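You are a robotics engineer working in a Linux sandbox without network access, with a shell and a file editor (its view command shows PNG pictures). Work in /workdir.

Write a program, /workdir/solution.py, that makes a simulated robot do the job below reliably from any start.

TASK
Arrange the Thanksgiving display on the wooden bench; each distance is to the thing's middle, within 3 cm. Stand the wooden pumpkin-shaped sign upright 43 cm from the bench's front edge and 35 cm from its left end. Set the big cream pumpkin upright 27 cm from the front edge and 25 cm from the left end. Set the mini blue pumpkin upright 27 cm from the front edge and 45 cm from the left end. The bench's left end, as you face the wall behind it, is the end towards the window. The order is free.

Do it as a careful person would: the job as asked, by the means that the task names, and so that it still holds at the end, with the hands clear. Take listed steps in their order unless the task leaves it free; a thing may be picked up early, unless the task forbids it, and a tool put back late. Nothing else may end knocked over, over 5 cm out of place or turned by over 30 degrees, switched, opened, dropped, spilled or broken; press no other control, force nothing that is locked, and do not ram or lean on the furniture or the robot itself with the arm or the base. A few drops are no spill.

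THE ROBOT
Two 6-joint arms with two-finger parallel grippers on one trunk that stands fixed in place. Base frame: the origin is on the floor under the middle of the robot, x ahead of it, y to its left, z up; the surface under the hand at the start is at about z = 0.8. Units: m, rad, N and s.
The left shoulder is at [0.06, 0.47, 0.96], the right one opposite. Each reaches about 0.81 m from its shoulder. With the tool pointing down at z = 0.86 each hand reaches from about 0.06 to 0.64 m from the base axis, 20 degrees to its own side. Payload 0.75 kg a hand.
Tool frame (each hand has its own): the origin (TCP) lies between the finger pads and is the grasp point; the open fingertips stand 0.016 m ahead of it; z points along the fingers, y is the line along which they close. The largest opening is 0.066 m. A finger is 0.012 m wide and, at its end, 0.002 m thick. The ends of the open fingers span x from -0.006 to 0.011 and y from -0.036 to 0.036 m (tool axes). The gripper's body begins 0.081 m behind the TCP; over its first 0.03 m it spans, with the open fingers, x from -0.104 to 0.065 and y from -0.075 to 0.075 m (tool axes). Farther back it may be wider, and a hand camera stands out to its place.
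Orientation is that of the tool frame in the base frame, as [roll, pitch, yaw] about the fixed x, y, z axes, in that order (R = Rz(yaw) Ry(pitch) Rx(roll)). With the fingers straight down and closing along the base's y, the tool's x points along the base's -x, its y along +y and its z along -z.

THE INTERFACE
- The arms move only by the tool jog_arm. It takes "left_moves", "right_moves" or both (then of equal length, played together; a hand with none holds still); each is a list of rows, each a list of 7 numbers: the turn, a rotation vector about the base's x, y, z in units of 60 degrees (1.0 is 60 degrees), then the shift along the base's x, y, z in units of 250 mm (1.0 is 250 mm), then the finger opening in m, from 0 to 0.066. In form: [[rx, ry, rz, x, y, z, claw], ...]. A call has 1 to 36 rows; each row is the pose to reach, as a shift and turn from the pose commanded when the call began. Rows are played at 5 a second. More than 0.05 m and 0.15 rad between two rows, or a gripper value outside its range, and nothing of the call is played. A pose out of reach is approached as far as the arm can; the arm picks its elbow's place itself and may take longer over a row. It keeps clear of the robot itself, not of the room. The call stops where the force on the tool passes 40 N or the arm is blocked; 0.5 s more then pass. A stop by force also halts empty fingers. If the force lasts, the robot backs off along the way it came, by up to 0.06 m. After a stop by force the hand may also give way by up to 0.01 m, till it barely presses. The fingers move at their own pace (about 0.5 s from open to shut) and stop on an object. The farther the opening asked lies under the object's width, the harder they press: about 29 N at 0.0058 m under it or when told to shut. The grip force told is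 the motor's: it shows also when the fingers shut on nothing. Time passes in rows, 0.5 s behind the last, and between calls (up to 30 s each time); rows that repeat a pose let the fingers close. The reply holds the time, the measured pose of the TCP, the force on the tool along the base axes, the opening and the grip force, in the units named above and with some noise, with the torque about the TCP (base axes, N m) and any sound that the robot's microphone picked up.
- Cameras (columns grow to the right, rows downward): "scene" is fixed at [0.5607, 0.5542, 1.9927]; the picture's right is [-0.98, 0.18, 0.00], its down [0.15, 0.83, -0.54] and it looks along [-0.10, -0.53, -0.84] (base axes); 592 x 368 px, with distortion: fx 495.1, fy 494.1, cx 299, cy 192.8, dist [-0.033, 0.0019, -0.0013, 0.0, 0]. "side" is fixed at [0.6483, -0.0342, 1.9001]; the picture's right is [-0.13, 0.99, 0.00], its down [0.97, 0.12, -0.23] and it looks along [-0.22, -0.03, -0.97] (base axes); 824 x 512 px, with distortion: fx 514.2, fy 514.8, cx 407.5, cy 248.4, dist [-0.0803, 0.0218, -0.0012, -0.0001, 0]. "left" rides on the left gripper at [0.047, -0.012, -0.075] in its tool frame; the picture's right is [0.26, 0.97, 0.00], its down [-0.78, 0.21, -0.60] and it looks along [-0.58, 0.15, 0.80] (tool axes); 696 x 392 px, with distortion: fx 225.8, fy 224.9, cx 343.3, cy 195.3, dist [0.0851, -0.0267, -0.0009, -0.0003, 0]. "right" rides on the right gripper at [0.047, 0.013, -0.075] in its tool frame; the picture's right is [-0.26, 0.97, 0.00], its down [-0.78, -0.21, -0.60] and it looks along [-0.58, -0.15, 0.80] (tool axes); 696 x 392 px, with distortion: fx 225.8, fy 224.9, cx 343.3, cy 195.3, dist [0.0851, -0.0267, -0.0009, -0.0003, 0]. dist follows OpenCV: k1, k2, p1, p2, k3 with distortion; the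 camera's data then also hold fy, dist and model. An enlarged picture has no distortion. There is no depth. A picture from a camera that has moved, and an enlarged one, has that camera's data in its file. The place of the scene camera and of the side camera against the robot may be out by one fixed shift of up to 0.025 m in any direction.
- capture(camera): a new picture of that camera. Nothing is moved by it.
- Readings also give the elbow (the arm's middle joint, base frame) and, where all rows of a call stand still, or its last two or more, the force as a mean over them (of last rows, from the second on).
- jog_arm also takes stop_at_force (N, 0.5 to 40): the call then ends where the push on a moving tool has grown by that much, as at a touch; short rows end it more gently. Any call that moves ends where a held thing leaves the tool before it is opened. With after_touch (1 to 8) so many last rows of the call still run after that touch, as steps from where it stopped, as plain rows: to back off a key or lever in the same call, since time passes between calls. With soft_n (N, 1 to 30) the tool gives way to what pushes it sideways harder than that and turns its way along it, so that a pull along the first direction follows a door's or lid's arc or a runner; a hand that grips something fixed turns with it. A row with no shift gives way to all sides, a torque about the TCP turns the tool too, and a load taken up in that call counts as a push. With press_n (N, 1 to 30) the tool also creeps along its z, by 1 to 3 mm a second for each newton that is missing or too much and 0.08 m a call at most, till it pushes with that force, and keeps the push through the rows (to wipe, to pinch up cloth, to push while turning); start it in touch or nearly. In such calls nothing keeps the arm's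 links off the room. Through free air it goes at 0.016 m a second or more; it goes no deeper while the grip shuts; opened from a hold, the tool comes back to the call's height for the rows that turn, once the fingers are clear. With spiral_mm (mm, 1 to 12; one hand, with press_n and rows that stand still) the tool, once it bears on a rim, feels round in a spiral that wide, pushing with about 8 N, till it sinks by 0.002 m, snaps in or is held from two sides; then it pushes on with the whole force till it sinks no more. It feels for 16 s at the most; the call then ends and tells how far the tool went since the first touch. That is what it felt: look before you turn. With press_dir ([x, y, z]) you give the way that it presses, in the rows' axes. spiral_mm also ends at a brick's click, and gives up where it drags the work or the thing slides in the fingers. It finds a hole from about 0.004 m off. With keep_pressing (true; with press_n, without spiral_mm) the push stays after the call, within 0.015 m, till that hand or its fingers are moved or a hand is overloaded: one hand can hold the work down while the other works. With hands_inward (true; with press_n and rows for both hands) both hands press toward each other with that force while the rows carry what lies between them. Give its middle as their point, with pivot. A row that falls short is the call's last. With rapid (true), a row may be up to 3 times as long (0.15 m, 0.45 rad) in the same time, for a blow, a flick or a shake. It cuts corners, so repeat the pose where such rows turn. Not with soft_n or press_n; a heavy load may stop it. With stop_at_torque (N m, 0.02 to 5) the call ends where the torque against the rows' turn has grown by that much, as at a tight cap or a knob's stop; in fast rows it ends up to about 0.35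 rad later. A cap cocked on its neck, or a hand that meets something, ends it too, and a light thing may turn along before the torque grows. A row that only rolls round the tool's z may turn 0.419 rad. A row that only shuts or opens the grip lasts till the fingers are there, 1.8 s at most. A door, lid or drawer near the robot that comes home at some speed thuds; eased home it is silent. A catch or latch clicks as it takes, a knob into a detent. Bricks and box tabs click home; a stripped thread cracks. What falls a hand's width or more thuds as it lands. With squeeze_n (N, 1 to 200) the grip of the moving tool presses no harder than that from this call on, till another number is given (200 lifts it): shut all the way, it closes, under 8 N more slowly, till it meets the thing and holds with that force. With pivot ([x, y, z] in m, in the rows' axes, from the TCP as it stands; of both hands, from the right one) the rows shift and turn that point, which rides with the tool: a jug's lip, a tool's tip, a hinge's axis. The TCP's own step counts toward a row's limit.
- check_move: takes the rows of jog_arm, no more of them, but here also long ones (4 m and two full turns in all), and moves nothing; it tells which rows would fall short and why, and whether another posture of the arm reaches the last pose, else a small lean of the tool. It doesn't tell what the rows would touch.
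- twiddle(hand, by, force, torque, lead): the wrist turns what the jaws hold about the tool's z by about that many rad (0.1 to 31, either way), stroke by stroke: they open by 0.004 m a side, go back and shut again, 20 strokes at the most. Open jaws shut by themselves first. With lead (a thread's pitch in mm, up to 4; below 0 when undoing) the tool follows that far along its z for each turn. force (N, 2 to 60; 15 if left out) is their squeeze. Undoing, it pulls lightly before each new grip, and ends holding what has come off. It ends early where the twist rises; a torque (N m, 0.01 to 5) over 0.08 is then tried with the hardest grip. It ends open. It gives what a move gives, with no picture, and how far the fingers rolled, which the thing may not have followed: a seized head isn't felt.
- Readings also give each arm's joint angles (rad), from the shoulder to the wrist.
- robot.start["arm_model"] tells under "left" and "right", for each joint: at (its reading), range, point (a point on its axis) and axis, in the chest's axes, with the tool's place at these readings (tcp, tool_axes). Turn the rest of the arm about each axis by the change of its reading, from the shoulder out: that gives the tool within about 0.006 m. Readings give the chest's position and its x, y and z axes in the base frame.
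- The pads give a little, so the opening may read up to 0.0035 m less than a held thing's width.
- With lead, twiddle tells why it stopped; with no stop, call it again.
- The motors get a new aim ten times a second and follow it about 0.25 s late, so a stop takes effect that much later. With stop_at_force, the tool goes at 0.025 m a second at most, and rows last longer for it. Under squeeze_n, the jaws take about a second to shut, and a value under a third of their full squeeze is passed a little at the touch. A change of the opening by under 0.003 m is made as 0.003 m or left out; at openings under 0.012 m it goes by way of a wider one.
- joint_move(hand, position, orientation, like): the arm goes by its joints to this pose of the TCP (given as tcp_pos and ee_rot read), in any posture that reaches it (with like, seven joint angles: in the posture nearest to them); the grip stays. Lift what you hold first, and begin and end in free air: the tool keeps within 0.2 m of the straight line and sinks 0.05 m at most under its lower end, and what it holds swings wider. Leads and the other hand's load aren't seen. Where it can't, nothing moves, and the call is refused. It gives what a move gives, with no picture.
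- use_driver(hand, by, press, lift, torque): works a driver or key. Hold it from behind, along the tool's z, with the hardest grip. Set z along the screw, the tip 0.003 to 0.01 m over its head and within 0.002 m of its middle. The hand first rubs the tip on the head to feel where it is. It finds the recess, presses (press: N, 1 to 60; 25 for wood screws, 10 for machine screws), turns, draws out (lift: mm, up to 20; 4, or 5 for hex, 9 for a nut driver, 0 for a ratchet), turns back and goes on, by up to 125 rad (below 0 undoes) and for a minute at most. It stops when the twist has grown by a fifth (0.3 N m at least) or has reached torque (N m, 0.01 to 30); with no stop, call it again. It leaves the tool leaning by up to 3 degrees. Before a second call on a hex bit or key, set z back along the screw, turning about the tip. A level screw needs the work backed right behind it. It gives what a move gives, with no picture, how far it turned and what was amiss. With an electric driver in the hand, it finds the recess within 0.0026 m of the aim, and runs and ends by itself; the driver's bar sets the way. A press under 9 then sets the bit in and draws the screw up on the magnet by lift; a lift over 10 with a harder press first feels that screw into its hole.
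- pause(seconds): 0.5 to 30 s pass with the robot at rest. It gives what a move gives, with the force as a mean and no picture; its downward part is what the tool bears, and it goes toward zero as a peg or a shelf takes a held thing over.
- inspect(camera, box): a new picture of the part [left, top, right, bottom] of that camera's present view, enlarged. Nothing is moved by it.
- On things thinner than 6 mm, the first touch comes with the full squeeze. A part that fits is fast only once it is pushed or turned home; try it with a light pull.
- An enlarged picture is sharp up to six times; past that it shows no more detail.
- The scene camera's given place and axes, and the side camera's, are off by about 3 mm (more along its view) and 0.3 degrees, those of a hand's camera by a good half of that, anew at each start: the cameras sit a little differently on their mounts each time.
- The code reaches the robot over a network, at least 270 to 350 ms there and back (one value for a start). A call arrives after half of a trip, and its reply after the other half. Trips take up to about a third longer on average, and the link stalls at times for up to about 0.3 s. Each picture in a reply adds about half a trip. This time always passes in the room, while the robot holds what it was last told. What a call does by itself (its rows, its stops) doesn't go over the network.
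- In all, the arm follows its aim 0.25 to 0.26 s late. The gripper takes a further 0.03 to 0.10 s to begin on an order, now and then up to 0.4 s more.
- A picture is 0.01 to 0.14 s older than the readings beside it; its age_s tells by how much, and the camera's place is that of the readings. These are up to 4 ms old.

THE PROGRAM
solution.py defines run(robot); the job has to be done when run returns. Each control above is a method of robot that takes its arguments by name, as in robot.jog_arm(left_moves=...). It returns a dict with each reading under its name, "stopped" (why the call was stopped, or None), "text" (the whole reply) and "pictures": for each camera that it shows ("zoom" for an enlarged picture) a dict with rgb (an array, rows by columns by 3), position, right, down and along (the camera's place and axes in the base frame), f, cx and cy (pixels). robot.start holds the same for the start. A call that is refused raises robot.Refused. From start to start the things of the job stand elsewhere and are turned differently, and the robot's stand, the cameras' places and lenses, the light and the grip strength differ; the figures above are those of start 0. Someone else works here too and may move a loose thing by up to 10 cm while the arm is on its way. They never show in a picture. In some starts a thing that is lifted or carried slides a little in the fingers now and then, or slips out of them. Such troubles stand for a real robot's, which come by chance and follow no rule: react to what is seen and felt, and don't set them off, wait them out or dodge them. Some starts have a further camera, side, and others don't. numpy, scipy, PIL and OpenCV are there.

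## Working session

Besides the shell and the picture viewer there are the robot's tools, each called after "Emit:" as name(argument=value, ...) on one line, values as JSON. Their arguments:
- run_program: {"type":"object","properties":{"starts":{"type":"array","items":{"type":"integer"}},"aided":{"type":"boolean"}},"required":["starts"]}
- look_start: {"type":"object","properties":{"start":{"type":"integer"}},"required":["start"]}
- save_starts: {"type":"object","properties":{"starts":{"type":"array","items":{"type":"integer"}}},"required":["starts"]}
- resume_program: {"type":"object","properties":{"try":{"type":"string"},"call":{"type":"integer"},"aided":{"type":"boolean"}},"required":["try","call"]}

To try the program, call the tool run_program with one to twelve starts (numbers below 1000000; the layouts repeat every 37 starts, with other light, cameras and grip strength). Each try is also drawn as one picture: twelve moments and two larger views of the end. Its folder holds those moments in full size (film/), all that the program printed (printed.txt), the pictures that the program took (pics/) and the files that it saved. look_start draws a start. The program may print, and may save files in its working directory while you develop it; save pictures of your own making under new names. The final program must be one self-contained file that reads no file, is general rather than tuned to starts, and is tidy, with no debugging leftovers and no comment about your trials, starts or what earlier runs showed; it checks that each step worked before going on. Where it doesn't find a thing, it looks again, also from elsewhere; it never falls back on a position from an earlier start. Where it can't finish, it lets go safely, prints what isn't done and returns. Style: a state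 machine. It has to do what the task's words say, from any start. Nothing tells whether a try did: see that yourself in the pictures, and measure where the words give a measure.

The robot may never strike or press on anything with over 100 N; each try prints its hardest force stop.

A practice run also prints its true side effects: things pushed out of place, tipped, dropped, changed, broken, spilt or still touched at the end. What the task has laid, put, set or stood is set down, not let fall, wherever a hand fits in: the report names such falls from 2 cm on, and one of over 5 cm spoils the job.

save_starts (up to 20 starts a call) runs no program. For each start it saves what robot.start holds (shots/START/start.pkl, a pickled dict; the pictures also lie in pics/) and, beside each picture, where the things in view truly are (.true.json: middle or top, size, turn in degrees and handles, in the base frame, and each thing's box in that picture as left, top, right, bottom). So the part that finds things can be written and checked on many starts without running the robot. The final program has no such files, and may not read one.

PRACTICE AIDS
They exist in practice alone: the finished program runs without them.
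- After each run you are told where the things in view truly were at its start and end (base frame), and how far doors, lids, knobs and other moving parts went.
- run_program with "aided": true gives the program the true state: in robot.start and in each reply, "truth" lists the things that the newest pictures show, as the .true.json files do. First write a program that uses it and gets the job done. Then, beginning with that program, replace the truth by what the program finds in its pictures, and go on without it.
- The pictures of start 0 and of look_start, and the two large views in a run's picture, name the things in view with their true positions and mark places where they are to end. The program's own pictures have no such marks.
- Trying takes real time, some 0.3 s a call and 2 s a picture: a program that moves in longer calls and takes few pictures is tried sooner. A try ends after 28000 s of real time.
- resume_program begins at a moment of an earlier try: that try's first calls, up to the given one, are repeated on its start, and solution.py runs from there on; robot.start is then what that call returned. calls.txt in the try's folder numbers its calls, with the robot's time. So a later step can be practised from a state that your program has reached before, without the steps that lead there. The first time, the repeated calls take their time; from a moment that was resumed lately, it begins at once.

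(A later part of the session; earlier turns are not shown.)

```bash
cd /workdir; ls; ls src keep dev; wc -l src/*; grep -n "0.0045" src/*.py
```

```text
__pycache__
dev
keep
mont.py
pics
runs
shots
solution.py
src
start0
tab.py
dev:
a1.py
a2.py
a3.py
a4.py
a5.py
a6.py
a7.py
a8.py
a9.py
ab.sh
aheads.py
b25.sh
b26.sh
build.sh
calib.py
camerr.py
col.py
col2.py
cut.py
cut2.py
dist.py
dist2.py
e1.py
e2.py
e3.py
e4.py
exp_grip.py
fing.py
fitshape.py
fitstem.py
fr1.py
fr2.py
g1.py
g2.py
geo.py
hands.py
holds.py
k1.py
kin.py
lagfit.py
lib.py
mem.py
mkset.py
mkstem.py
mkstem2.py
mkzoom.py
mot.py
oracle.py
picks.py
pl2.py
plantest.py
probe.py
probe2.py
probe3.py
rect.py
ref.pkl
replay.py
rerun.py
sag.py
sag2.py
sag3.py
score.py
sd.py
seq.py
set.pkl
shape.pkl
sheet.py
slides.py
stem.pkl
stem1.py
stem2.pkl
stem2.py
stem3.py
stem4.py
stem5.py
stops.py
stops2.py
sum.py
sysid.py
t1.py
t10.py
t11.py
t12.py
t13.py
t14.py
t15.py
t16.py
t17.py
t18.py
t19.py
t2.py
t20.py
t21.py
t22.py
t23.py
t24.py
t25.py
t26.py
t27.py
t28.py
t3.py
t4.py
t5.py
t6.py
t7.py
t8.py
t9.py
torque.py
trace.py
trips.py
u1.py
un.py
v.sh
v0.py
va.py
vb.py
vold.py
wser.py
zooms.pkl

keep:
src_024
src_028
src_029
src_030
src_v1
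src_v3
trace024.py
v1.py
v2.py
v3.py

src:
a_head.py
b_shapes.py
c_arm.py
d1_view.py
d2_sight.py
d3_eyes.py
e_plan.py
f_job.py
  139 src/a_head.py
  161 src/b_shapes.py
  208 src/c_arm.py
  236 src/d1_view.py
  129 src/d2_sight.py
  243 src/d3_eyes.py
  158 src/e_plan.py
  250 src/f_job.py
 1524 total
src/b_shapes.py:96:        level = level.backed(0.0045 * ramp(np.abs(skew), 5, 40)[:, None])  # or a finger meets the thin end first
```

```bash
cd /workdir; cat src/a_head.py src/b_shapes.py src/c_arm.py
```

```text
"""Arranges the Thanksgiving display: a wooden sign and two pumpkins on the bench.

The bench's edges and the three things are found by fitting their outlines in the
pictures. Each thing is then picked up under the hand camera's guidance, carried low
over the bench, set down by feel and measured again. A thing that one arm cannot bring
all the way is set down in between for the other arm. `Job` is the state machine.
"""
from dataclasses import dataclass, field, replace
from operator import itemgetter

import cv2
import numpy as np
from scipy.spatial.transform import Rotation, Slerp

# Where each thing's middle belongs: metres from the bench's front edge and its left end.
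PLACES = {
    "cream pumpkin": (0.27, 0.25),
    "wooden sign": (0.43, 0.35),
    "mini pumpkin": (0.27, 0.45),
}
TOLERANCE = 0.03
TOP = 0.8  # height of the bench top
CLEAR_HEIGHT = 1.1  # a hand this high passes over everything in the working area
OPEN = 0.066  # largest opening of the fingers
UP = np.array([0.0, 0.0, 1.0])


# ---------------------------------------------------------------------------- geometry

def unit(v):
    return v / np.maximum(np.linalg.norm(v, axis=-1, keepdims=True), 1e-12)


def wrap(angle):
    return (angle + np.pi) % (2 * np.pi) - np.pi


def ramp(value, low, high):
    return np.clip((value - low) / (high - low), 0, 1)


def turned(vector):
    return Rotation.from_rotvec(vector).as_matrix()


def aimed(azimuth, dip):
    """Axes whose x points to the azimuth and dips below level, and whose y stays level."""
    a, d = np.broadcast_arrays(azimuth, dip)
    x = np.stack([np.cos(a) * np.cos(d), np.sin(a) * np.cos(d), -np.sin(d)], -1)
    y = np.stack([-np.sin(a), np.cos(a), 0 * a], -1)
    return np.stack([x, y, np.cross(x, y)], -1)


def grid(*axes):
    return np.stack(np.meshgrid(*axes, indexing="ij"), -1).reshape(-1, len(axes))


@dataclass
class Pose:
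    """A place and its axes (as columns); both may carry leading batch dimensions."""
    place: np.ndarray
    axes: np.ndarray

    @staticmethod
    def standing(x, y, yaw):
        x, y, yaw = np.broadcast_arrays(x, y, yaw)
        return Pose(np.stack([x, y, np.full(x.shape, TOP)], -1), aimed(yaw, 0.0))

    @staticmethod
    def pointing(place, azimuth, pitch):
        """A tool pose with the fingers pitched down from level and closing level."""
        axes = aimed(np.radians(azimuth), np.radians(pitch + 90))
        return Pose(place + 0 * axes[..., 0], axes)

    def __getitem__(self, index):
        return Pose(self.place[index], self.axes[index])

    def __matmul__(self, other):
        return Pose(self.place + (self.axes @ other.place[..., None])[..., 0], self.axes @ other.axes)

    def inverse(self):
        axes = np.swapaxes(self.axes, -1, -2)
        return Pose(-(axes @ self.place[..., None])[..., 0], axes)

    def outer(self, points):
        return self.place[..., None, :] + points @ np.swapaxes(self.axes, -1, -2)

    def inner(self, points):
        return (points - self.place) @ self.axes

    def shifted(self, shift):
        return Pose(self.place + shift, self.axes)

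    def backed(self, distance):
        return self.shifted(-distance * self.axes[..., 2])

    def upright(self):
        """Standing on the bench, at the same spot and with the same heading."""
        return Pose.standing(self.place[0], self.place[1], self.yaw)

    def towards(self, other, count):
        """Evenly spaced poses from this one to the other."""
        t = np.linspace(0, 1, count)
        ends = Rotation.from_matrix(np.array([self.axes, other.axes]))
        return Pose(self.place + t[:, None] * (other.place - self.place), Slerp([0, 1], ends)(t).as_matrix())

    @property
    def yaw(self):
        return np.arctan2(self.axes[..., 1, 0], self.axes[..., 0, 0])

    @property
    def tilt(self):
        return np.arccos(np.clip(self.axes[..., 2, 2], -1, 1))


def tube(nodes):
    """Points on circles around a chain of (x, y, z, radius) nodes."""
    nodes = np.array(nodes)
    along = unit(np.gradient(nodes[:, :3], axis=0))
    first = unit(np.cross(along, [0.1, 1.0, 0.0]))
    second = np.cross(along, first)
    angle = np.linspace(0, 2 * np.pi, 24, endpoint=False)[:, None, None]
    return (nodes[:, :3] + nodes[:, 3:] * (np.cos(angle) * first + np.sin(angle) * second)).reshape(-1, 3)


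def respaced(nodes, first, count):
    """So many nodes along a chain, from a fractional index to its end."""
    where = np.linspace(first, len(nodes) - 1, count)
    return np.stack([np.interp(where, np.arange(len(nodes)), column) for column in nodes.T], -1)


def distance_to_balls(points, balls):
    return (np.linalg.norm(points[..., None, :] - balls[:, :3], axis=-1) - balls[:, 3]).min(-1)


def rounded_box(a, b, radius):
    """Signed distance to a rounded rectangle, given the excess over its core on both axes."""
    return np.hypot(np.maximum(a, 0), np.maximum(b, 0)) + np.minimum(np.maximum(a, b), 0) - radius


# ------------------------------------------------------------------------------ shapes
# Each shape has its origin under its middle. Its contours name the picture channel that
# is higher inside of them than outside.

@dataclass
class Grips:
    """The ways to take a thing, in its own axes, and how the fingers work on it."""
    tools: Pose
    costs: np.ndarray
    wide: float  # opening on the way in
    tight: float  # opening asked for when holding
    held: tuple  # range of openings that show it is between the fingers


class Pumpkin:
    """A ring of lobes with a stem that leans or curls towards x."""
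    shows_heading = False
    least_colouring = 0.0
    leg = 0.06  # it is measured again each time that it has been carried this far

    def __init__(self, ring, lobe, half, stem, colour, mass):
        self.ring, self.lobe, self.half, self.colour, self.mass = ring, lobe, half, colour, mass
        self.stem = np.array(stem)
        self.middle = np.array([0.0, 0.0, half])
        self.mark, self.mark_radius = self.middle, (ring + lobe + half) / 2
        up, around = grid(np.radians(np.arange(-90, 91, 10)), np.radians(np.arange(0, 360, 8))).T
        radius = ring + lobe * np.cos(up)
        body = np.c_[radius * np.cos(around), radius * np.sin(around), half * (1 + np.sin(up))]
        self.skin = body[::11]
        self.body, self.extent = body, 1.5 * (ring + lobe)
        self.by_stem = self.curled = 2 * (ring + lobe) > OPEN
        self.heading_doubt = 2 * self.by_stem
        self.grips = self.stem_grips() if self.by_stem else self.body_grips()

    def body_grips(self):
        azimuth, pitch = grid(np.arange(0, 360, 10), np.arange(45, 91, 9)).T
        tools = Pose.pointing(self.middle + 0.004 * UP, azimuth, pitch)
        return Grips(tools, ((pitch - 72) / 25) ** 2, OPEN, 0.04, (0.046, 0.063))

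    def stem_grips(self):
        """The fingers close across the stem's curl, above its tapered foot."""
        side, skew, pitch = grid([0, 180], np.arange(-30, 31, 10), np.arange(45, 91, 9)).T
        tools = Pose.pointing(np.array([0.0075, 0.0, 0.099]), side + skew, pitch).backed(0.006)
        costs = ((pitch - 66) / 25) ** 2 + (skew / 22) ** 2 + 0.4 * (side == 0)
        return Grips(tools, costs, 0.044, 0.0, (0.004, 0.024))

    def body_distance(self, points):
        core = self.ring + self.lobe - self.half
        return rounded_box(np.hypot(points[..., 0], points[..., 1]) - core,
                           np.abs(points[..., 2] - self.half), self.half)

    def distance(self, points):
        return np.minimum(self.body_distance(points), distance_to_balls(points, self.stem))

    def headings(self, last):
        """Headings worth trying, given the last known pose, if any."""
        return [last.yaw if last else 0.0]

    def contours(self, view, pose, reach):
        """The outlines to look for, as (points, outward picture directions, channel)."""
        found = [(*contour(view, pose, self.body, 60), self.colour + " edge")]
        if self.by_stem and view.scale(pose.place) > 1000 and reach < 0.005:
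            points, outward = flanks(view, pose, self.stem, 16)
            front = unhidden(view, pose.outer(points), [(self.body_distance, pose)], 0)
            found.append((points[front], outward[front], "dark edge"))
        return found


class Sign:
    """A pumpkin-shaped slab along x, with a twine stem and a spray of leaves on its -y face."""
    colour, by_stem, curled, shows_heading = "twine", True, False, True
    extent, heading_doubt, mass = 0.17, 1, 0.55
    least_colouring = 0.25  # only its stem in the air shows that it is standing
    leg = 0.022  # if it slides onto the bench, it is not dragged far enough to topple
    half_thickness = 0.019
    rim = np.array([(0.05, 0.2), (0.07, 0.198), (0.09, 0.192), (0.11, 0.18), (0.127, 0.16), (0.137, 0.135),
                    (0.14, 0.1), (0.139, 0.07), (0.134, 0.045), (0.123, 0.025), (0.11, 0.012), (0.095, 0.003),
                    (0.08, 0.0)])
    stem = np.array([(0.006, 0.0, 0.1995, 0.0122), (-0.0025, 0.0, 0.2185, 0.0119), (-0.019, 0.0, 0.239, 0.0104)])
    spray = np.array([(0.03, -0.033, 0.185, 0.018), (0.06, -0.022, 0.2, 0.014), (0.085, -0.022, 0.2, 0.014)])
    middle = np.array([0.0, -0.012, 0.12])
    mark, mark_radius = stem[:, :3].mean(0), 0.016

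    def __init__(self):
        rim = np.vstack([self.rim, self.rim * [-1, 1]])
        faces = [np.insert(rim, 1, side * self.half_thickness, axis=1) for side in (-1, 1)]
        self.skin = np.vstack(faces + [face * [0.5, 1, 1] for face in faces] + [self.spray[:, :3] - [0, 0.012, 0]])
        self.faces, self.twine = faces, tube(self.stem)
        self.grips = self.stem_grips()

    def stem_grips(self):
        """The fingertips close on the stem's bend, square to its lean so that they do not tip the sign."""
        side, skew, pitch = grid([0, 180], np.arange(-65, 66, 10), np.arange(20, 81, 6)).T
        level = Pose.pointing(self.stem[1, :3] + [-0.0025, 0.0, 0.005], side + skew, pitch)
        level = level.backed(0.0045 * ramp(np.abs(skew), 5, 40)[:, None])  # or a finger meets the thin end first
        z = level.axes[..., 2]
        y = unit(np.cross(self.stem[1, :3] - self.stem[0, :3], z))
        roll = np.arccos(np.clip((y * level.axes[..., 1]).sum(-1), -1, 1))
        tools = Pose(level.place, np.stack([np.cross(y, z), y, z], -1))
        costs = ((pitch - 40) / 25) ** 2 + (roll / 0.4) ** 4
        return Grips(tools[roll < 0.5], costs[roll < 0.5], 0.056, 0.0155, (0.0165, 0.032))

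    def body_distance(self, points):
        profile = rounded_box(np.abs(points[..., 0]) - 0.075, np.abs(points[..., 2] - 0.1) - 0.035, 0.065)
        return rounded_box(profile, np.abs(points[..., 1]) - self.half_thickness, 0)

    def distance(self, points):
        return np.minimum(self.body_distance(points), distance_to_balls(points, np.vstack([self.stem, self.spray])))

    def headings(self, last):
        """Front and back look alike, so a known sign is not taken to be reversed."""
        return last.yaw + np.radians(np.arange(-80, 81, 20)) if last else np.radians(np.arange(0, 360, 20))

    def ornament(self, view, pose):
        """How well the blue leaf shows where it belongs, which tells front from back."""
        return view.blob_scores("blue", pose.outer(self.spray[1:, :3]), 0.012).max()

    def contours(self, view, pose, reach):
        """The outlines to look for, as (points, outward picture directions, channel)."""
        facing = unit(pose.inner(view.camera.place - 0.1 * UP))[1]
        found = [(*contour(view, pose, self.twine, 40), "twine edge")]
        slab = [(*contour(view, pose, np.vstack(self.faces), 90), "any edge")]
        if abs(facing) > 0.4:
            slab.append((*contour(view, pose, self.faces[int(facing > 0)], 70), "dark edge"))
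        for points, outward, channel in slab:
            bare = distance_to_balls(points, np.vstack([self.stem, self.spray])) > 0.012
            if abs(facing) < min(0.4, 0.08 + 15 * reach):  # seen this flat, the near face's edges are unclear
                bare &= np.sign(facing) * points[:, 1] < 0.9 * self.half_thickness
            found.append((points[bare], outward[bare], channel))
        return found


SHAPES = {
    "cream pumpkin": Pumpkin(0.025, 0.0365, 0.043, colour="cream", mass=0.28, stem=[
        (0.0, 0.0, 0.079, 0.0095), (0.005, 0.0, 0.096, 0.006), (0.014, -0.001, 0.104, 0.0043),
        (0.025, -0.001, 0.107, 0.0035), (0.033, 0.001, 0.102, 0.0027)]),
    "wooden sign": Sign(),
    "mini pumpkin": Pumpkin(0.011, 0.0175, 0.0235, colour="blue", mass=0.05, stem=[
        (0.0, 0.0, 0.043, 0.005), (0.004, 0.0, 0.057, 0.0035)]),
}


@dataclass
class Thing:
    name: str
    shape: object
    pose: Pose = None  # where it was last seen standing
    seen: bool = False
    goal: np.ndarray = None
    plans: list = field(default_factory=list)  # all that were begun for it
    curl_votes: list = field(default_factory=list)  # from each view of its stem since it was last gripped

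    @property
    def miss(self):
        """How far its middle is from where it belongs."""
        return np.linalg.norm(self.pose.outer(self.shape.middle[None])[0, :2] - self.goal[:2])

    def at_goal(self, yaw):
        centred = Pose.standing(self.goal[0], self.goal[1], yaw)
        return centred.shifted(-centred.axes @ (self.shape.middle * [1, 1, 0]))


# -------------------------------------------------------------------------------- arms

class Link:
    """The robot together with its latest readings."""

    def __init__(self, robot):
        self.robot = robot
        self.reading = robot.start

    def jog(self, side, rows):
        """Plays the rows; false if they were refused."""
        try:
            self.reading = self.robot.jog_arm(**{side + "_moves": rows.tolist()})
        except self.robot.Refused:
            return False
        return True

    def picture(self, camera):
        return self.robot.capture(camera=camera)["pictures"][camera]

    def enlargement(self, camera, box):
        """The enlarged picture, or None if it was refused."""
        try:
            return self.robot.inspect(camera=camera, box=[int(value) for value in box])["pictures"]["zoom"]
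        except self.robot.Refused:
            return None


# Balls (x, y, z, radius) that fill the gripper's body and its camera, in the tool's axes.
GRIPPER = np.array([(0.0, -0.05, -0.105, 0.03), (0.0, 0.0, -0.105, 0.03), (0.0, 0.05, -0.105, 0.03),
                    (-0.04, 0.0, -0.11, 0.03), (-0.078, 0.0, -0.108, 0.036), (0.05, 0.0, -0.085, 0.02),
                    (0.0, 0.0, -0.15, 0.045), (0.0, 0.0, -0.2, 0.045)])


def hand_balls(opening):
    """Balls that fill the fingers and the gripper."""
    finger = [(0.002, 0.002, 0.011, 0.006), (0.002, 0.005, -0.002, 0.009), (0.001, 0.01, -0.02, 0.014),
              (0.002, 0.017, -0.045, 0.021), (0.002, 0.02, -0.07, 0.024)]
    return np.vstack([[(x, side * (opening / 2 + y), z, r) for x, y, z, r in finger for side in (-1, 1)], GRIPPER])


class Arm:
    """One arm. Its joints sag and stick, so every aim leads the wanted joint angles.

    Angles here are geometric: azimuth, upper arm dip, elbow bend, then roll, pitch, roll.
    """
    UPPER, FORE, HAND = 0.306, 0.3, 0.2
    FRICTION = np.array([0.003, 0.0185, 0.007, 0.0033, 0.0037, 0.0035])  # lag of each joint, rad
    SAG = 0.04  # rad at the shoulder for each metre of reach
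    LOAD_SAG, LOAD_FRICTION = 0.055, 0.7  # sag, and share of friction, that each kilogram adds
    TO_WRIST = np.array([[0.0, 0.0, -1.0], [0.0, 1.0, 0.0], [1.0, 0.0, 0.0]])

    def __init__(self, link, side):
        self.link, self.side = link, side
        self.outward = 1 if side == "left" else -1
        self.shoulder = np.array(link.reading["chest position"]) + [0.06, 0.47 * self.outward, 0.0]
        self.rest = Pose.pointing(np.array([0.3, 0.56 * self.outward, CLEAR_HEIGHT]), 0, 90)
        self.claw = OPEN
        self.load = 0.0  # kg in the hand
        self.sag = self.SAG  # the sag that the present aim allows for

    @property
    def tool(self):
        reading = self.link.reading
        return Pose(np.array(reading[self.side + "_tcp_pos"]),
                    Rotation.from_euler("xyz", reading[self.side + "_ee_rot"]).as_matrix())

    @property
    def opening(self):
        return self.link.reading[self.side + "_grip_width"]

    @property
    def friction(self):
        return self.FRICTION * (1 + self.LOAD_FRICTION * self.load)

    def wrist(self, tool):
        return tool.backed(self.HAND).place - self.shoulder

    def span(self, tool):
        return np.linalg.norm(self.wrist(tool), axis=-1)

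    def joints(self, tool):
        wrist, span = self.wrist(tool), self.span(tool)
        upper, fore = self.UPPER, self.FORE
        azimuth = np.arctan2(wrist[..., 1], wrist[..., 0])
        dip = -np.arcsin(wrist[..., 2] / span)
        dip -= np.arccos(np.clip((upper ** 2 + span ** 2 - fore ** 2) / (2 * upper * span), -1, 1))
        bend = np.arccos(np.clip((span ** 2 - upper ** 2 - fore ** 2) / (2 * upper * fore), -1, 1))
        m = np.swapaxes(aimed(azimuth, dip + bend), -1, -2) @ tool.axes @ self.TO_WRIST
        return np.stack([azimuth, dip, bend, np.arctan2(m[..., 1, 0], -m[..., 2, 0]),
                         np.arccos(np.clip(m[..., 0, 0], -1, 1)), np.arctan2(m[..., 0, 1], m[..., 0, 2])], -1)

    def elbow(self, joints):
        return self.shoulder + self.UPPER * aimed(joints[..., 0], joints[..., 1])[..., 0]

    def tool_at(self, joints):
        fore = aimed(joints[..., 0], joints[..., 1] + joints[..., 2])
        hand = fore @ Rotation.from_euler("XYX", joints[..., 3:]).as_matrix()
        return Pose(self.elbow(joints) + self.FORE * fore[..., 0] + self.HAND * hand[..., 0], hand @ self.TO_WRIST.T)

    def strain(self, tool):
        """How awkward the poses are; infinite if out of reach or near a joint's limit."""
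        q, span = self.joints(tool), self.span(tool)
        roll = np.maximum(np.abs(q[..., 3]) + 1.0, np.abs(q[..., 5]))
        fine = (span > 0.22) & (span < 0.585) & (q[..., 1] < -0.18) & (roll < 2.9)
        fine &= (q[..., 4] > 0.2) & (q[..., 4] < 2.12)
        cost = 6 * ramp(span, 0.47, 0.585) ** 4 + 8 * ramp(span, 0.565, 0.585) ** 2 + 0.1 * q[..., 3] ** 2
        cost += 2 * ramp(-q[..., 4], -0.5, -0.2) ** 2 + ramp(q[..., 4], 1.9, 2.12) + ramp(roll, 2.2, 2.9)
        return np.where(fine, cost, np.inf)

    def balls(self, tool, opening=OPEN):
        """Centres and radii of balls that fill the hand and the forearm."""
        hand = hand_balls(opening)
        elbow = self.elbow(self.joints(tool))[..., None, :]
        wrist = tool.backed(self.HAND).place[..., None, :]
        forearm = wrist + np.linspace(0.2, 1, 5)[:, None] * (elbow - wrist)
        return np.concatenate([tool.outer(hand[:, :3]), forearm], -2), np.r_[hand[:, 3], [0.04] * 5]

    def jog(self, rows):
        """True if the rows were played to their end. A stop resets the aim to where the hand is."""
        taken = self.link.jog(self.side, rows)
        if taken and self.link.reading["stopped"]:
            self.sag = 0.0
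            return False
        return taken

    def reach(self, tool):
        return np.linalg.norm((tool.place - self.shoulder)[..., :2], axis=-1)

    def follow(self, path, speed):
        """Moves smoothly along dense poses that begin at the present one; true if it got through."""
        q = np.unwrap(self.joints(path), axis=0)
        turns = Rotation.from_matrix(path.axes[1:] @ np.swapaxes(path.axes[:-1], 1, 2)).magnitude()
        length = max(np.linalg.norm(np.diff(path.place, axis=0), axis=1).sum(), 0.3 * turns.sum())
        t = np.r_[0, np.linspace(0, 1, max(3, int(1.5 * length / (0.2 * speed)) + 2)), 1, 1, 1]
        index = np.round((3 * t ** 2 - 2 * t ** 3) * (len(q) - 1)).astype(int)

        # The first aim is the present one. The last one gives up the lead, so that the joints rest unstrained.
        lead = np.clip(np.gradient(q, axis=0)[index] * len(q) / 0.003, -1, 1)
        lead[[0, -1]] = 0
        sag = np.interp(np.arange(len(t)), [0, 4], [self.sag, self.SAG + self.LOAD_SAG * self.load])
        q = q[index] + self.friction * lead
        q[:, 1] -= sag * self.reach(path)[index]
        aims = self.tool_at(q)
        for part in np.array_split(np.arange(1, len(t)), len(t) // 36 + 1):
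            origin = aims[part[0] - 1]
            turn = Rotation.from_matrix(aims.axes[part] @ origin.axes.T).as_rotvec() / np.radians(60)
            if not self.jog(np.c_[turn, (aims.place[part] - origin.place) / 0.25, np.full(len(part), self.claw)]):
                return False
            self.sag = sag[-1]
        return True

    def line(self, goal, speed):
        return self.follow(self.tool.towards(goal, 200), speed)

    def join(self, path, speed):
        """Follows a path that begins near the present pose, easing onto it on the way."""
        tool, start = self.tool, path[0]
        fade = np.linspace(1, 0, len(path.place))[:, None] ** 2
        shift, twist = tool.place - start.place, Rotation.from_matrix(tool.axes @ start.axes.T).as_rotvec()
        return self.follow(Pose(path.place + fade * shift, turned(fade * twist) @ path.axes), speed)

    def retreat(self, goal, speed):
        """Goes straight to a goal in the clear, and on again if friction was taken for a collision."""
        return any(self.line(goal, speed) for _ in range(3))

    def settle(self, goal, speed):
        """Goes straight to the goal and takes out what the joints fall short."""
        for _ in range(3):
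            if not self.line(goal, speed):
                return False
            if np.linalg.norm(self.tool.place - goal.place) < 0.0025:
                break
        return True

    def swing(self, goal):
        """Goes to the goal with all joints turning evenly, without dipping on the way."""
        path = self.tool_at(np.linspace(self.joints(self.tool), self.joints(goal), 200))
        height = path.place[:, 2]
        path.place[:, 2] = np.maximum(height, np.linspace(height[0], height[-1], len(height)))
        return self.follow(path, 0.16)

    def above(self, tool):
        """The tool raised clear of everything on the bench, and drawn in to stay within easy reach."""
        tool = tool.shifted(np.maximum(CLEAR_HEIGHT - tool.place[..., 2:], 0) * UP)
        wrist = self.wrist(tool)
        level = wrist * [1, 1, 0]
        excess = np.linalg.norm(level, axis=-1) - np.sqrt(np.maximum(0.53 ** 2 - wrist[..., 2] ** 2, 0))
        return tool.shifted(-np.maximum(excess, 0)[..., None] * unit(level))

    def sink(self, depth):
        """Lowers the aim by the shoulder alone, the softest joint; returns how far the hand fell short."""
        tool = self.tool
        turn = aimed(self.joints(tool)[0], 0.0)[:, 1] * depth / self.reach(tool)
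        row = np.r_[turn / np.radians(60), np.cross(turn, tool.place - self.shoulder) / 0.25]
        if not self.jog(np.c_[np.outer([0.3, 0.7, 1], row), np.full(3, self.claw)]):
            return 0.0
        short = depth + self.tool.place[2] - tool.place[2]
        self.sag -= short / self.reach(tool) ** 2
        return short

    def grip(self, claw, seconds=0.8):
        rows = np.zeros((round(5 * seconds) + 3, 7))
        rows[:, 6] = np.r_[np.linspace(self.opening, claw, len(rows) - 2)[1:], claw, claw, claw].clip(0, OPEN)
        self.claw = claw
        return self.jog(rows)
```

```bash
cd /workdir; cat src/e_plan.py src/f_job.py
```

```text
# ---------------------------------------------------------------------------- planning

STAND_OFF = 0.09  # the hand comes in along its fingers from this far


@dataclass
class Plan:
    """One arm takes a thing with one grip and carries it along a route."""
    thing: Thing
    arm: Arm
    grip: Pose
    route: Pose
    done: bool = False

    @property
    def run(self):
        """The travel from the route's start to each of its poses."""
        return np.r_[0, np.cumsum(travel(self.route[:-1], self.route[1:]))]


def travel(first, second):
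    """How far apart standing poses are, with a turn counted as the way of a point 0.1 m out."""
    return np.linalg.norm(second.place - first.place, axis=-1) + 0.1 * np.abs(wrap(second.yaw - first.yaw))


def crowding(clearance, roomy):
    """Cost of passing close to something."""
    return np.where(clearance > 0.004, 4 * ramp(-clearance, -roomy, 0) ** 3, np.inf)


class Planner:
    """Chooses the arm, the grip, the heading and the route that keep most room to spare."""
    RELAY_COST = 3.0
    MAX_STOPS = 4
    # Places (x, y) where a thing may be set down in between, with the turn that it is given.
    STOPS = grid(np.arange(0.34, 0.63, 0.055), np.arange(-0.15, 0.16, 0.05), np.radians([-50, -25, 0, 15, 30, 50]))

    def __init__(self, arms, bench, thing, things):
        self.arms, self.bench, self.thing, self.shape = arms, bench, thing, thing.shape
        self.others = [(t.shape, t.pose) for t in things if t is not thing and t.pose is not None]
        self.reserved = [(t.shape, t.at_goal(bench.yaw)) for t in things
                         if t is not thing and isinstance(t.shape, Pumpkin)]
        self.heaviness = ramp(self.shape.mass, 0.3, 0.5)
        grips = self.shape.grips
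        own = (self.shape.distance(grips.tools.outer(GRIPPER[:, :3])) - GRIPPER[:, 3]).min(-1)
        self.grips, self.own_costs = grips.tools, grips.costs + crowding(own - 0.006, 0.015)

    def setbacks(self, arm):
        """Cost of each grip for being like one with which this arm did not get through."""
        angles = [Rotation.from_matrix(self.grips.axes @ plan.grip.axes.T).magnitude()
                  for plan in self.thing.plans if plan.arm is arm and not plan.done]
        return sum(0.5 + np.exp(-(angle / 0.25) ** 2) for angle in angles)

    def drawing_in(self, first, second):
        """Cost of shortening a long arm's span under a heavy load: its friction then reads as a collision."""
        shortening = np.maximum(first, 0.49) - np.maximum(second, 0.49)
        return 250 * self.heaviness * np.maximum(shortening, 0)

    def hauling(self, first, last):
        """The same for a whole carry, in which the lift and the levelling also draw the arm in a little."""
        return self.drawing_in(first, last) + 4 * self.heaviness * ramp(first, 0.52, 0.55)

    def thing_clearance(self, poses, obstacles):
        clearance = np.ones(poses.place.shape[:-1])
        for shape, pose in obstacles:
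            mine = shape.distance(pose.inner(poses.outer(self.shape.skin)))
            theirs = self.shape.distance(poses.inverse().outer(pose.outer(shape.skin)))
            clearance = np.minimum(clearance, np.minimum(mine.min(-1), theirs.min(-1)))
        return clearance

    def hand_clearance(self, arm, tools):
        centres, radii = arm.balls(tools, self.shape.grips.wide)
        clearance = np.ones(tools.place.shape[:-1])
        for shape, pose in self.others:
            clearance = np.minimum(clearance, (shape.distance(pose.inner(centres)) - radii).min(-1))
        return clearance

    def grip_costs(self, arm, pose):
        """The cost of going in to and out of every grip, with the thing standing at this pose."""
        tools = pose @ self.grips
        costs = arm.strain(tools) + self.own_costs + self.setbacks(arm) / 2
        fine = np.isfinite(costs)
        tools = tools[fine]
        near = tools.backed(STAND_OFF)
        high = arm.above(near)
        way = [tools, tools.backed(STAND_OFF / 2), near]
        way += [near.shifted(k * (high.place - near.place)) for k in (0.33, 0.67, 1)]
        costs[fine] += 0.3 * np.max([arm.strain(step) for step in way], axis=0)
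        costs[fine] += crowding(np.min([self.hand_clearance(arm, step) for step in way], axis=0), 0.05)
        return costs

    def route(self, arm, grip, end):
        """The best curve from where the thing stands to the end pose, and what it costs."""
        start = self.thing.pose
        share, angle, size = grid([0.1, 0.5, 0.9], np.radians(np.arange(0, 360, 45)), [0, 0.08, 0.16, 0.3]).T
        bends = start.place + share[:, None] * (end.place - start.place) + size[:, None] * aimed(angle, 0.0)[..., 0]

        def curve(bend, count):
            t = np.linspace(0, 1, count)[:, None]
            place = (1 - t) ** 2 * start.place + 2 * t * (1 - t) * bend[..., None, :] + t ** 2 * end.place
            return Pose.standing(place[..., 0], place[..., 1], start.yaw + t[:, 0] * wrap(end.yaw - start.yaw))

        curves = curve(bends, 24)
        tools = curves @ grip
        clearance = np.minimum(self.thing_clearance(curves, self.others), self.hand_clearance(arm, tools))
        clearance += np.maximum(0.008 - clearance[:, :1], 0)
        depth = self.bench.inner(curves.place)[..., 0]
        costs = arm.strain(tools) + 3 * crowding(clearance, 0.06)
        costs += 100 * np.maximum(np.minimum(depth[:, :1], 0.12) - depth, 0)
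        costs += 100 * np.maximum(depth - np.maximum(depth[:, :1], 0.46), 0)
        costs[np.abs(np.diff(arm.joints(tools), axis=1)).max((1, 2)) > 0.4] = np.inf
        costs = costs.mean(1) + 5 * np.linalg.norm(np.diff(curves.place, axis=1), axis=-1).sum(1)
        spans = arm.span(tools)
        costs += self.drawing_in(spans[:, :-1], spans[:, 1:]).sum(1) - self.drawing_in(spans[:, 0], spans[:, -1])
        return curve(bends[np.argmin(costs)], 1000), costs.min()

    def plan(self, aside):
        """The cheapest way to the goal, directly or by way of a stop, or else just aside; or None."""
        start = self.thing.pose
        goals = self.thing.at_goal(start.yaw + np.radians(np.arange(-180, 180, 5)))
        x, y, turn = self.STOPS[np.hypot(*(self.STOPS[:, :2] - start.place[:2]).T) > 0.05].T
        stops = Pose.standing(x, y, start.yaw + turn)
        ends = Pose(np.vstack([goals.place, stops.place]), np.vstack([goals.axes, stops.axes]))
        final = np.arange(len(ends.place)) < len(goals.place)
        turns = 0.6 * wrap(ends.yaw[:, None] - np.r_[start.yaw, goals.yaw]) ** 2

        # These tables run over arms, end poses and grips.
        room = crowding(self.thing_clearance(ends, self.others), 0.05) * 2
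        room[final] += 2 * crowding(self.thing_clearance(goals, self.reserved), 0.05)
        at_end = np.array([[self.grip_costs(arm, end) for end in ends] for arm in self.arms]) + room[:, None]
        at_start = np.array([[self.grip_costs(arm, start)] for arm in self.arms])
        spans = np.array([arm.span(ends[:, None] @ self.grips[None]) for arm in self.arms])
        first_spans = np.array([arm.span(start @ self.grips) for arm in self.arms])[:, None]
        costs = at_start + at_end + turns[:, :1] + self.hauling(first_spans, spans)
        carries = sum(plan.done for plan in self.thing.plans)
        for stop in np.flatnonzero(~final):
            if carries >= self.MAX_STOPS:
                costs[:, stop] = np.inf
            elif aside:
                costs[:, stop] += crowding(self.thing_clearance(ends[stop], self.reserved), 0.1)
            else:
                onward = at_end[:, stop, None] + at_end[:, final] + turns[stop, 1:, None]
                onward += self.hauling(spans[:, stop, None], spans[:, final])
                costs[:, stop] += self.RELAY_COST * (1 + carries) + onward.min()

        best, lowest = None, np.inf
        for flat in np.argsort(costs, axis=None)[:200:4]:
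            side, end, index = np.unravel_index(flat, costs.shape)
            if costs[side, end, index] + 0.5 >= lowest:
                break
            grip = self.grips[index]
            route, cost = self.route(self.arms[side], grip, ends[end])
            if costs[side, end, index] + cost < lowest:
                best = Plan(self.thing, self.arms[side], grip, route)
                lowest = costs[side, end, index] + cost
        return best


# ----------------------------------------------------------------------- state machine

class Job:
    """Each state does one step, checks it, and returns the next state."""
    GOOD_ENOUGH = 0.017  # a thing measured farther than this from its place is moved again
    LIFT = 0.014  # things are carried so low that a slip does no harm
    LEAN = np.radians(2.5)
    MAX_TRIES = 12
    # Places (x, y) with azimuth and pitch from which the left hand's camera overlooks the bench.
    LOOKOUTS = [((0.24, 0.2), -15, 90), ((0.33, 0.16), -75, 90), ((0.32, 0.13), -15, 90), ((0.36, 0.15), -25, 72),
                ((0.46, 0.26), -15, 85)]

    def __init__(self, robot):
        self.link = Link(robot)
        self.arms = [Arm(self.link, side) for side in ("left", "right")]
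        self.things = [Thing(name, SHAPES[name]) for name in PLACES]
        self.eyes = Eyes(self.link, self.arms, self.things)
        self.plan = self.guide = None
        self.legs = 0  # legs of the route that may still be tried
        self.opening = OPEN  # of the fingers, as they took hold

    def run(self):
        state = self.survey
        while state:
            state = state()

    # Steps that several states share.

    def holding(self):
        low, high = self.plan.thing.shape.grips.held
        return low < self.plan.arm.opening < high

    def lookouts(self, arm):
        """Brings the hand to one lookout after the other."""
        arm.grip(OPEN, 0.4)
        for (x, y), azimuth, pitch in self.LOOKOUTS:
            place = np.array([x, y * arm.outward, CLEAR_HEIGHT + 0.02])
            if arm.swing(Pose.pointing(place, azimuth * arm.outward, pitch)):
                yield

    def load_secure(self):
        return abs(self.plan.arm.opening - self.opening) < 0.0025 and self.guide.look_at_load()

    def touches_down(self):
        self.guide.look_at_load()
        return self.guide.height < 0.003

    def steer(self, pose, within):
        """Brings the held thing upright to the pose, going by the cameras; false if the hold is lost."""
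        for _ in range(4):
            now = self.guide.load
            if np.linalg.norm(now.place - pose.place) < within and now.tilt < self.LEAN:
                break
            self.plan.arm.line(self.guide.aim(pose), 0.04)
            if not self.load_secure():
                return False
        return True

    # The states.

    def survey(self):
        """Finds the bench's edges, and from them where each thing belongs."""
        self.arms[1].swing(self.arms[1].rest)
        views = []
        for arm in self.arms:
            views += [self.eyes.hand_view(arm) for _ in self.lookouts(arm)]
            arm.swing(arm.rest)
            if self.eyes.survey(views):
                break
        if self.eyes.bench is None:
            return self.finish
        for thing in self.things:
            from_front, from_left = PLACES[thing.name]
            thing.goal = self.eyes.bench.outer(np.array([[from_front, -from_left, 0.0]]))[0]
        return self.inspect

    def inspect(self):
        """Measures all things with both hands out of the way."""
        self.eyes.look()
        return self.choose if all(thing.seen for thing in self.things) else self.search

    def search(self):
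        """Looks with the hands' cameras for what the fixed ones do not show."""
        for arm in self.arms:
            if not all(thing.seen for thing in self.things):
                for _ in self.lookouts(arm):
                    self.eyes.look_from(arm)
                    if all(thing.seen for thing in self.things):
                        break
                arm.swing(arm.rest)
        fallen = self.plan and not self.plan.thing.seen  # then it may lie anywhere in the way
        return self.finish if fallen else self.choose

    def choose(self):
        """Plans the next move; if the things block each other, one is moved aside."""
        due = [thing for thing in self.things
               if thing.seen and thing.miss > self.GOOD_ENOUGH and len(thing.plans) < self.MAX_TRIES]
        for aside in (False, True):
            for thing in due:
                if not (aside and thing.miss < TOLERANCE):
                    self.eyes.study(thing)
                    self.plan = Planner(self.arms, self.eyes.bench, thing, self.things).plan(aside)
                    if self.plan:
                        thing.plans.append(self.plan)
                        return self.approach
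        return self.finish

    def approach(self):
        """Comes down in front of the grip, and turns back if anything was moved meanwhile."""
        arm, thing = self.plan.arm, self.plan.thing
        near = (thing.pose @ self.plan.grip).backed(STAND_OFF)
        arm.grip(thing.shape.grips.wide, 0.4)
        if not arm.swing(arm.above(near)) or self.eyes.look():
            return self.park
        return self.align if arm.line(near, 0.1) and not self.eyes.look() else self.rise

    def align(self):
        """Closes in on the grip under the hand camera's guidance."""
        arm, thing = self.plan.arm, self.plan.thing
        guide = self.guide = Guide(self.eyes, arm, thing, self.plan.grip)
        if not guide.look_ahead() or guide.curls_otherwise():
            return self.rise
        for back in (0.05, 0.025):
            if not arm.line(guide.aim(thing.pose).backed(back), 0.06) or not guide.look_ahead():
                return self.withdraw
        return self.take if arm.settle(guide.aim(thing.pose), 0.04) else self.withdraw

    def take(self):
        arm, thing, guide = self.plan.arm, self.plan.thing, self.guide
        if not guide.look_ahead():
            return self.withdraw
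        if np.linalg.norm(guide.aim(thing.pose).place - arm.tool.place) > 0.003:
            arm.settle(guide.aim(thing.pose), 0.03)
        guide.grip = guide.taken = thing.pose.inverse() @ guide.tool
        thing.curl_votes.clear()
        arm.grip(thing.shape.grips.tight, 1.2)
        self.opening = arm.opening
        return self.lift if self.holding() else self.release

    def lift(self):
        arm = self.plan.arm
        arm.load = self.plan.thing.shape.mass
        arm.line(arm.tool.shifted(self.LIFT * UP), 0.03)
        self.legs = self.plan.run[-1] // self.plan.thing.shape.leg + 6
        return self.carry if self.load_secure() else self.level

    def carry(self):
        """Follows the next leg of the route, as long as the load is secure and its neighbours stay put."""
        plan, guide = self.plan, self.guide
        others = [thing for thing in self.things if thing is not plan.thing]
        route = plan.route.shifted(self.LIFT * UP)
        here = np.argmin(travel(route, guide.load))
        self.legs -= 1
        if self.legs < 0 or not self.steer(route[here], 0.008) or self.eyes.locate(others):
            return self.level
        left = plan.run[-1] - plan.run[here]
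        if left > 0.005:
            legs = np.ceil(left / guide.shape.leg)
            leg = route[here:np.searchsorted(plan.run, plan.run[here] + left / legs) + 1]
            arrived = plan.arm.join(guide.aim(leg), 0.05) and legs == 1
            if not self.load_secure():
                return self.level
            if not arrived:
                return self.carry
        plan.done = self.steer(route[-1].shifted(-0.004 * UP), 0.006)
        return self.set_down if plan.done else self.level

    def level(self):
        """After a carry was cut short, brings the load upright over its foot, or it would topple when let go."""
        for _ in range(5):
            if not self.holding():
                return self.get_clear
            self.guide.find_load()
            load = self.guide.load
            if load.tilt < self.LEAN:
                break
            height = np.clip(self.guide.height, 0.002, self.LIFT)
            self.plan.arm.line(self.guide.aim(load.upright().shifted(height * UP)), 0.03)
        return self.set_down

    def set_down(self):
        """Lowers the load until the hand falls short of its aim, which shows that the bench bears it."""
        arm = self.plan.arm
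        reach, short = arm.reach(arm.tool), 0.0
        borne = 0.005 + arm.LOAD_SAG * arm.load * reach ** 2
        most = 0.1 * reach ** 2  # the arm gives this much when it presses with some 15 N
        arm.sink(arm.friction[1] * reach)
        for _ in range(16):
            if not self.holding():
                return self.get_clear
            if short > most or short > borne and self.touches_down():
                break
            lag = arm.sink(0.006)
            short = lag + short * (lag > 0.003)
        arm.sink(-short)
        arm.load = 0.0
        return self.release

    def get_clear(self):
        """The load has left the fingers but may lean on one: they ease it upright, and rise before they open."""
        arm, guide = self.plan.arm, self.guide
        arm.load, arm.sag = 0.0, min(arm.sag, arm.SAG)
        for _ in range(3):
            guide.find_load()
            if guide.load.tilt < self.LEAN:
                break
            arm.line(arm.tool.shifted((guide.aim(guide.load.upright()).place - arm.tool.place) * [1, 1, 0]), 0.02)
        arm.grip(min(arm.opening + 0.012, OPEN))
        arm.retreat(arm.tool.shifted(0.03 * UP), 0.03)
        return self.release

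    def release(self):
        thing = self.plan.thing
        thing.pose = self.guide.load.upright()
        self.plan.arm.grip(thing.shape.grips.wide, 1.6)
        return self.withdraw

    def withdraw(self):
        arm = self.plan.arm
        return self.rise if arm.retreat(arm.tool.backed(STAND_OFF).shifted(0.01 * UP), 0.06) else self.stuck

    def rise(self):
        arm = self.plan.arm
        return self.park if arm.retreat(arm.above(arm.tool), 0.12) else self.stuck

    def park(self):
        self.plan.arm.swing(self.plan.arm.rest)
        return self.inspect

    def stuck(self):
        """The open hand cannot get away; forcing it would only knock things over."""
        print(f"Not done: the {self.plan.arm.side} hand is blocked near the {self.plan.thing.name}.")
        return self.finish

    def finish(self):
        """Tells what is not done."""
        if self.eyes.bench is None:
            print("Not done: the bench's edges were not found, so nothing was moved.")
            return
        for thing in self.things:
            if not thing.seen:
                print(f"Not done: the {thing.name} was not found standing upright.")
            elif thing.miss > TOLERANCE:
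                print(f"Not done: the {thing.name} stands {100 * thing.miss:.0f} cm from its place.")


def run(robot):
    Job(robot).run()
```

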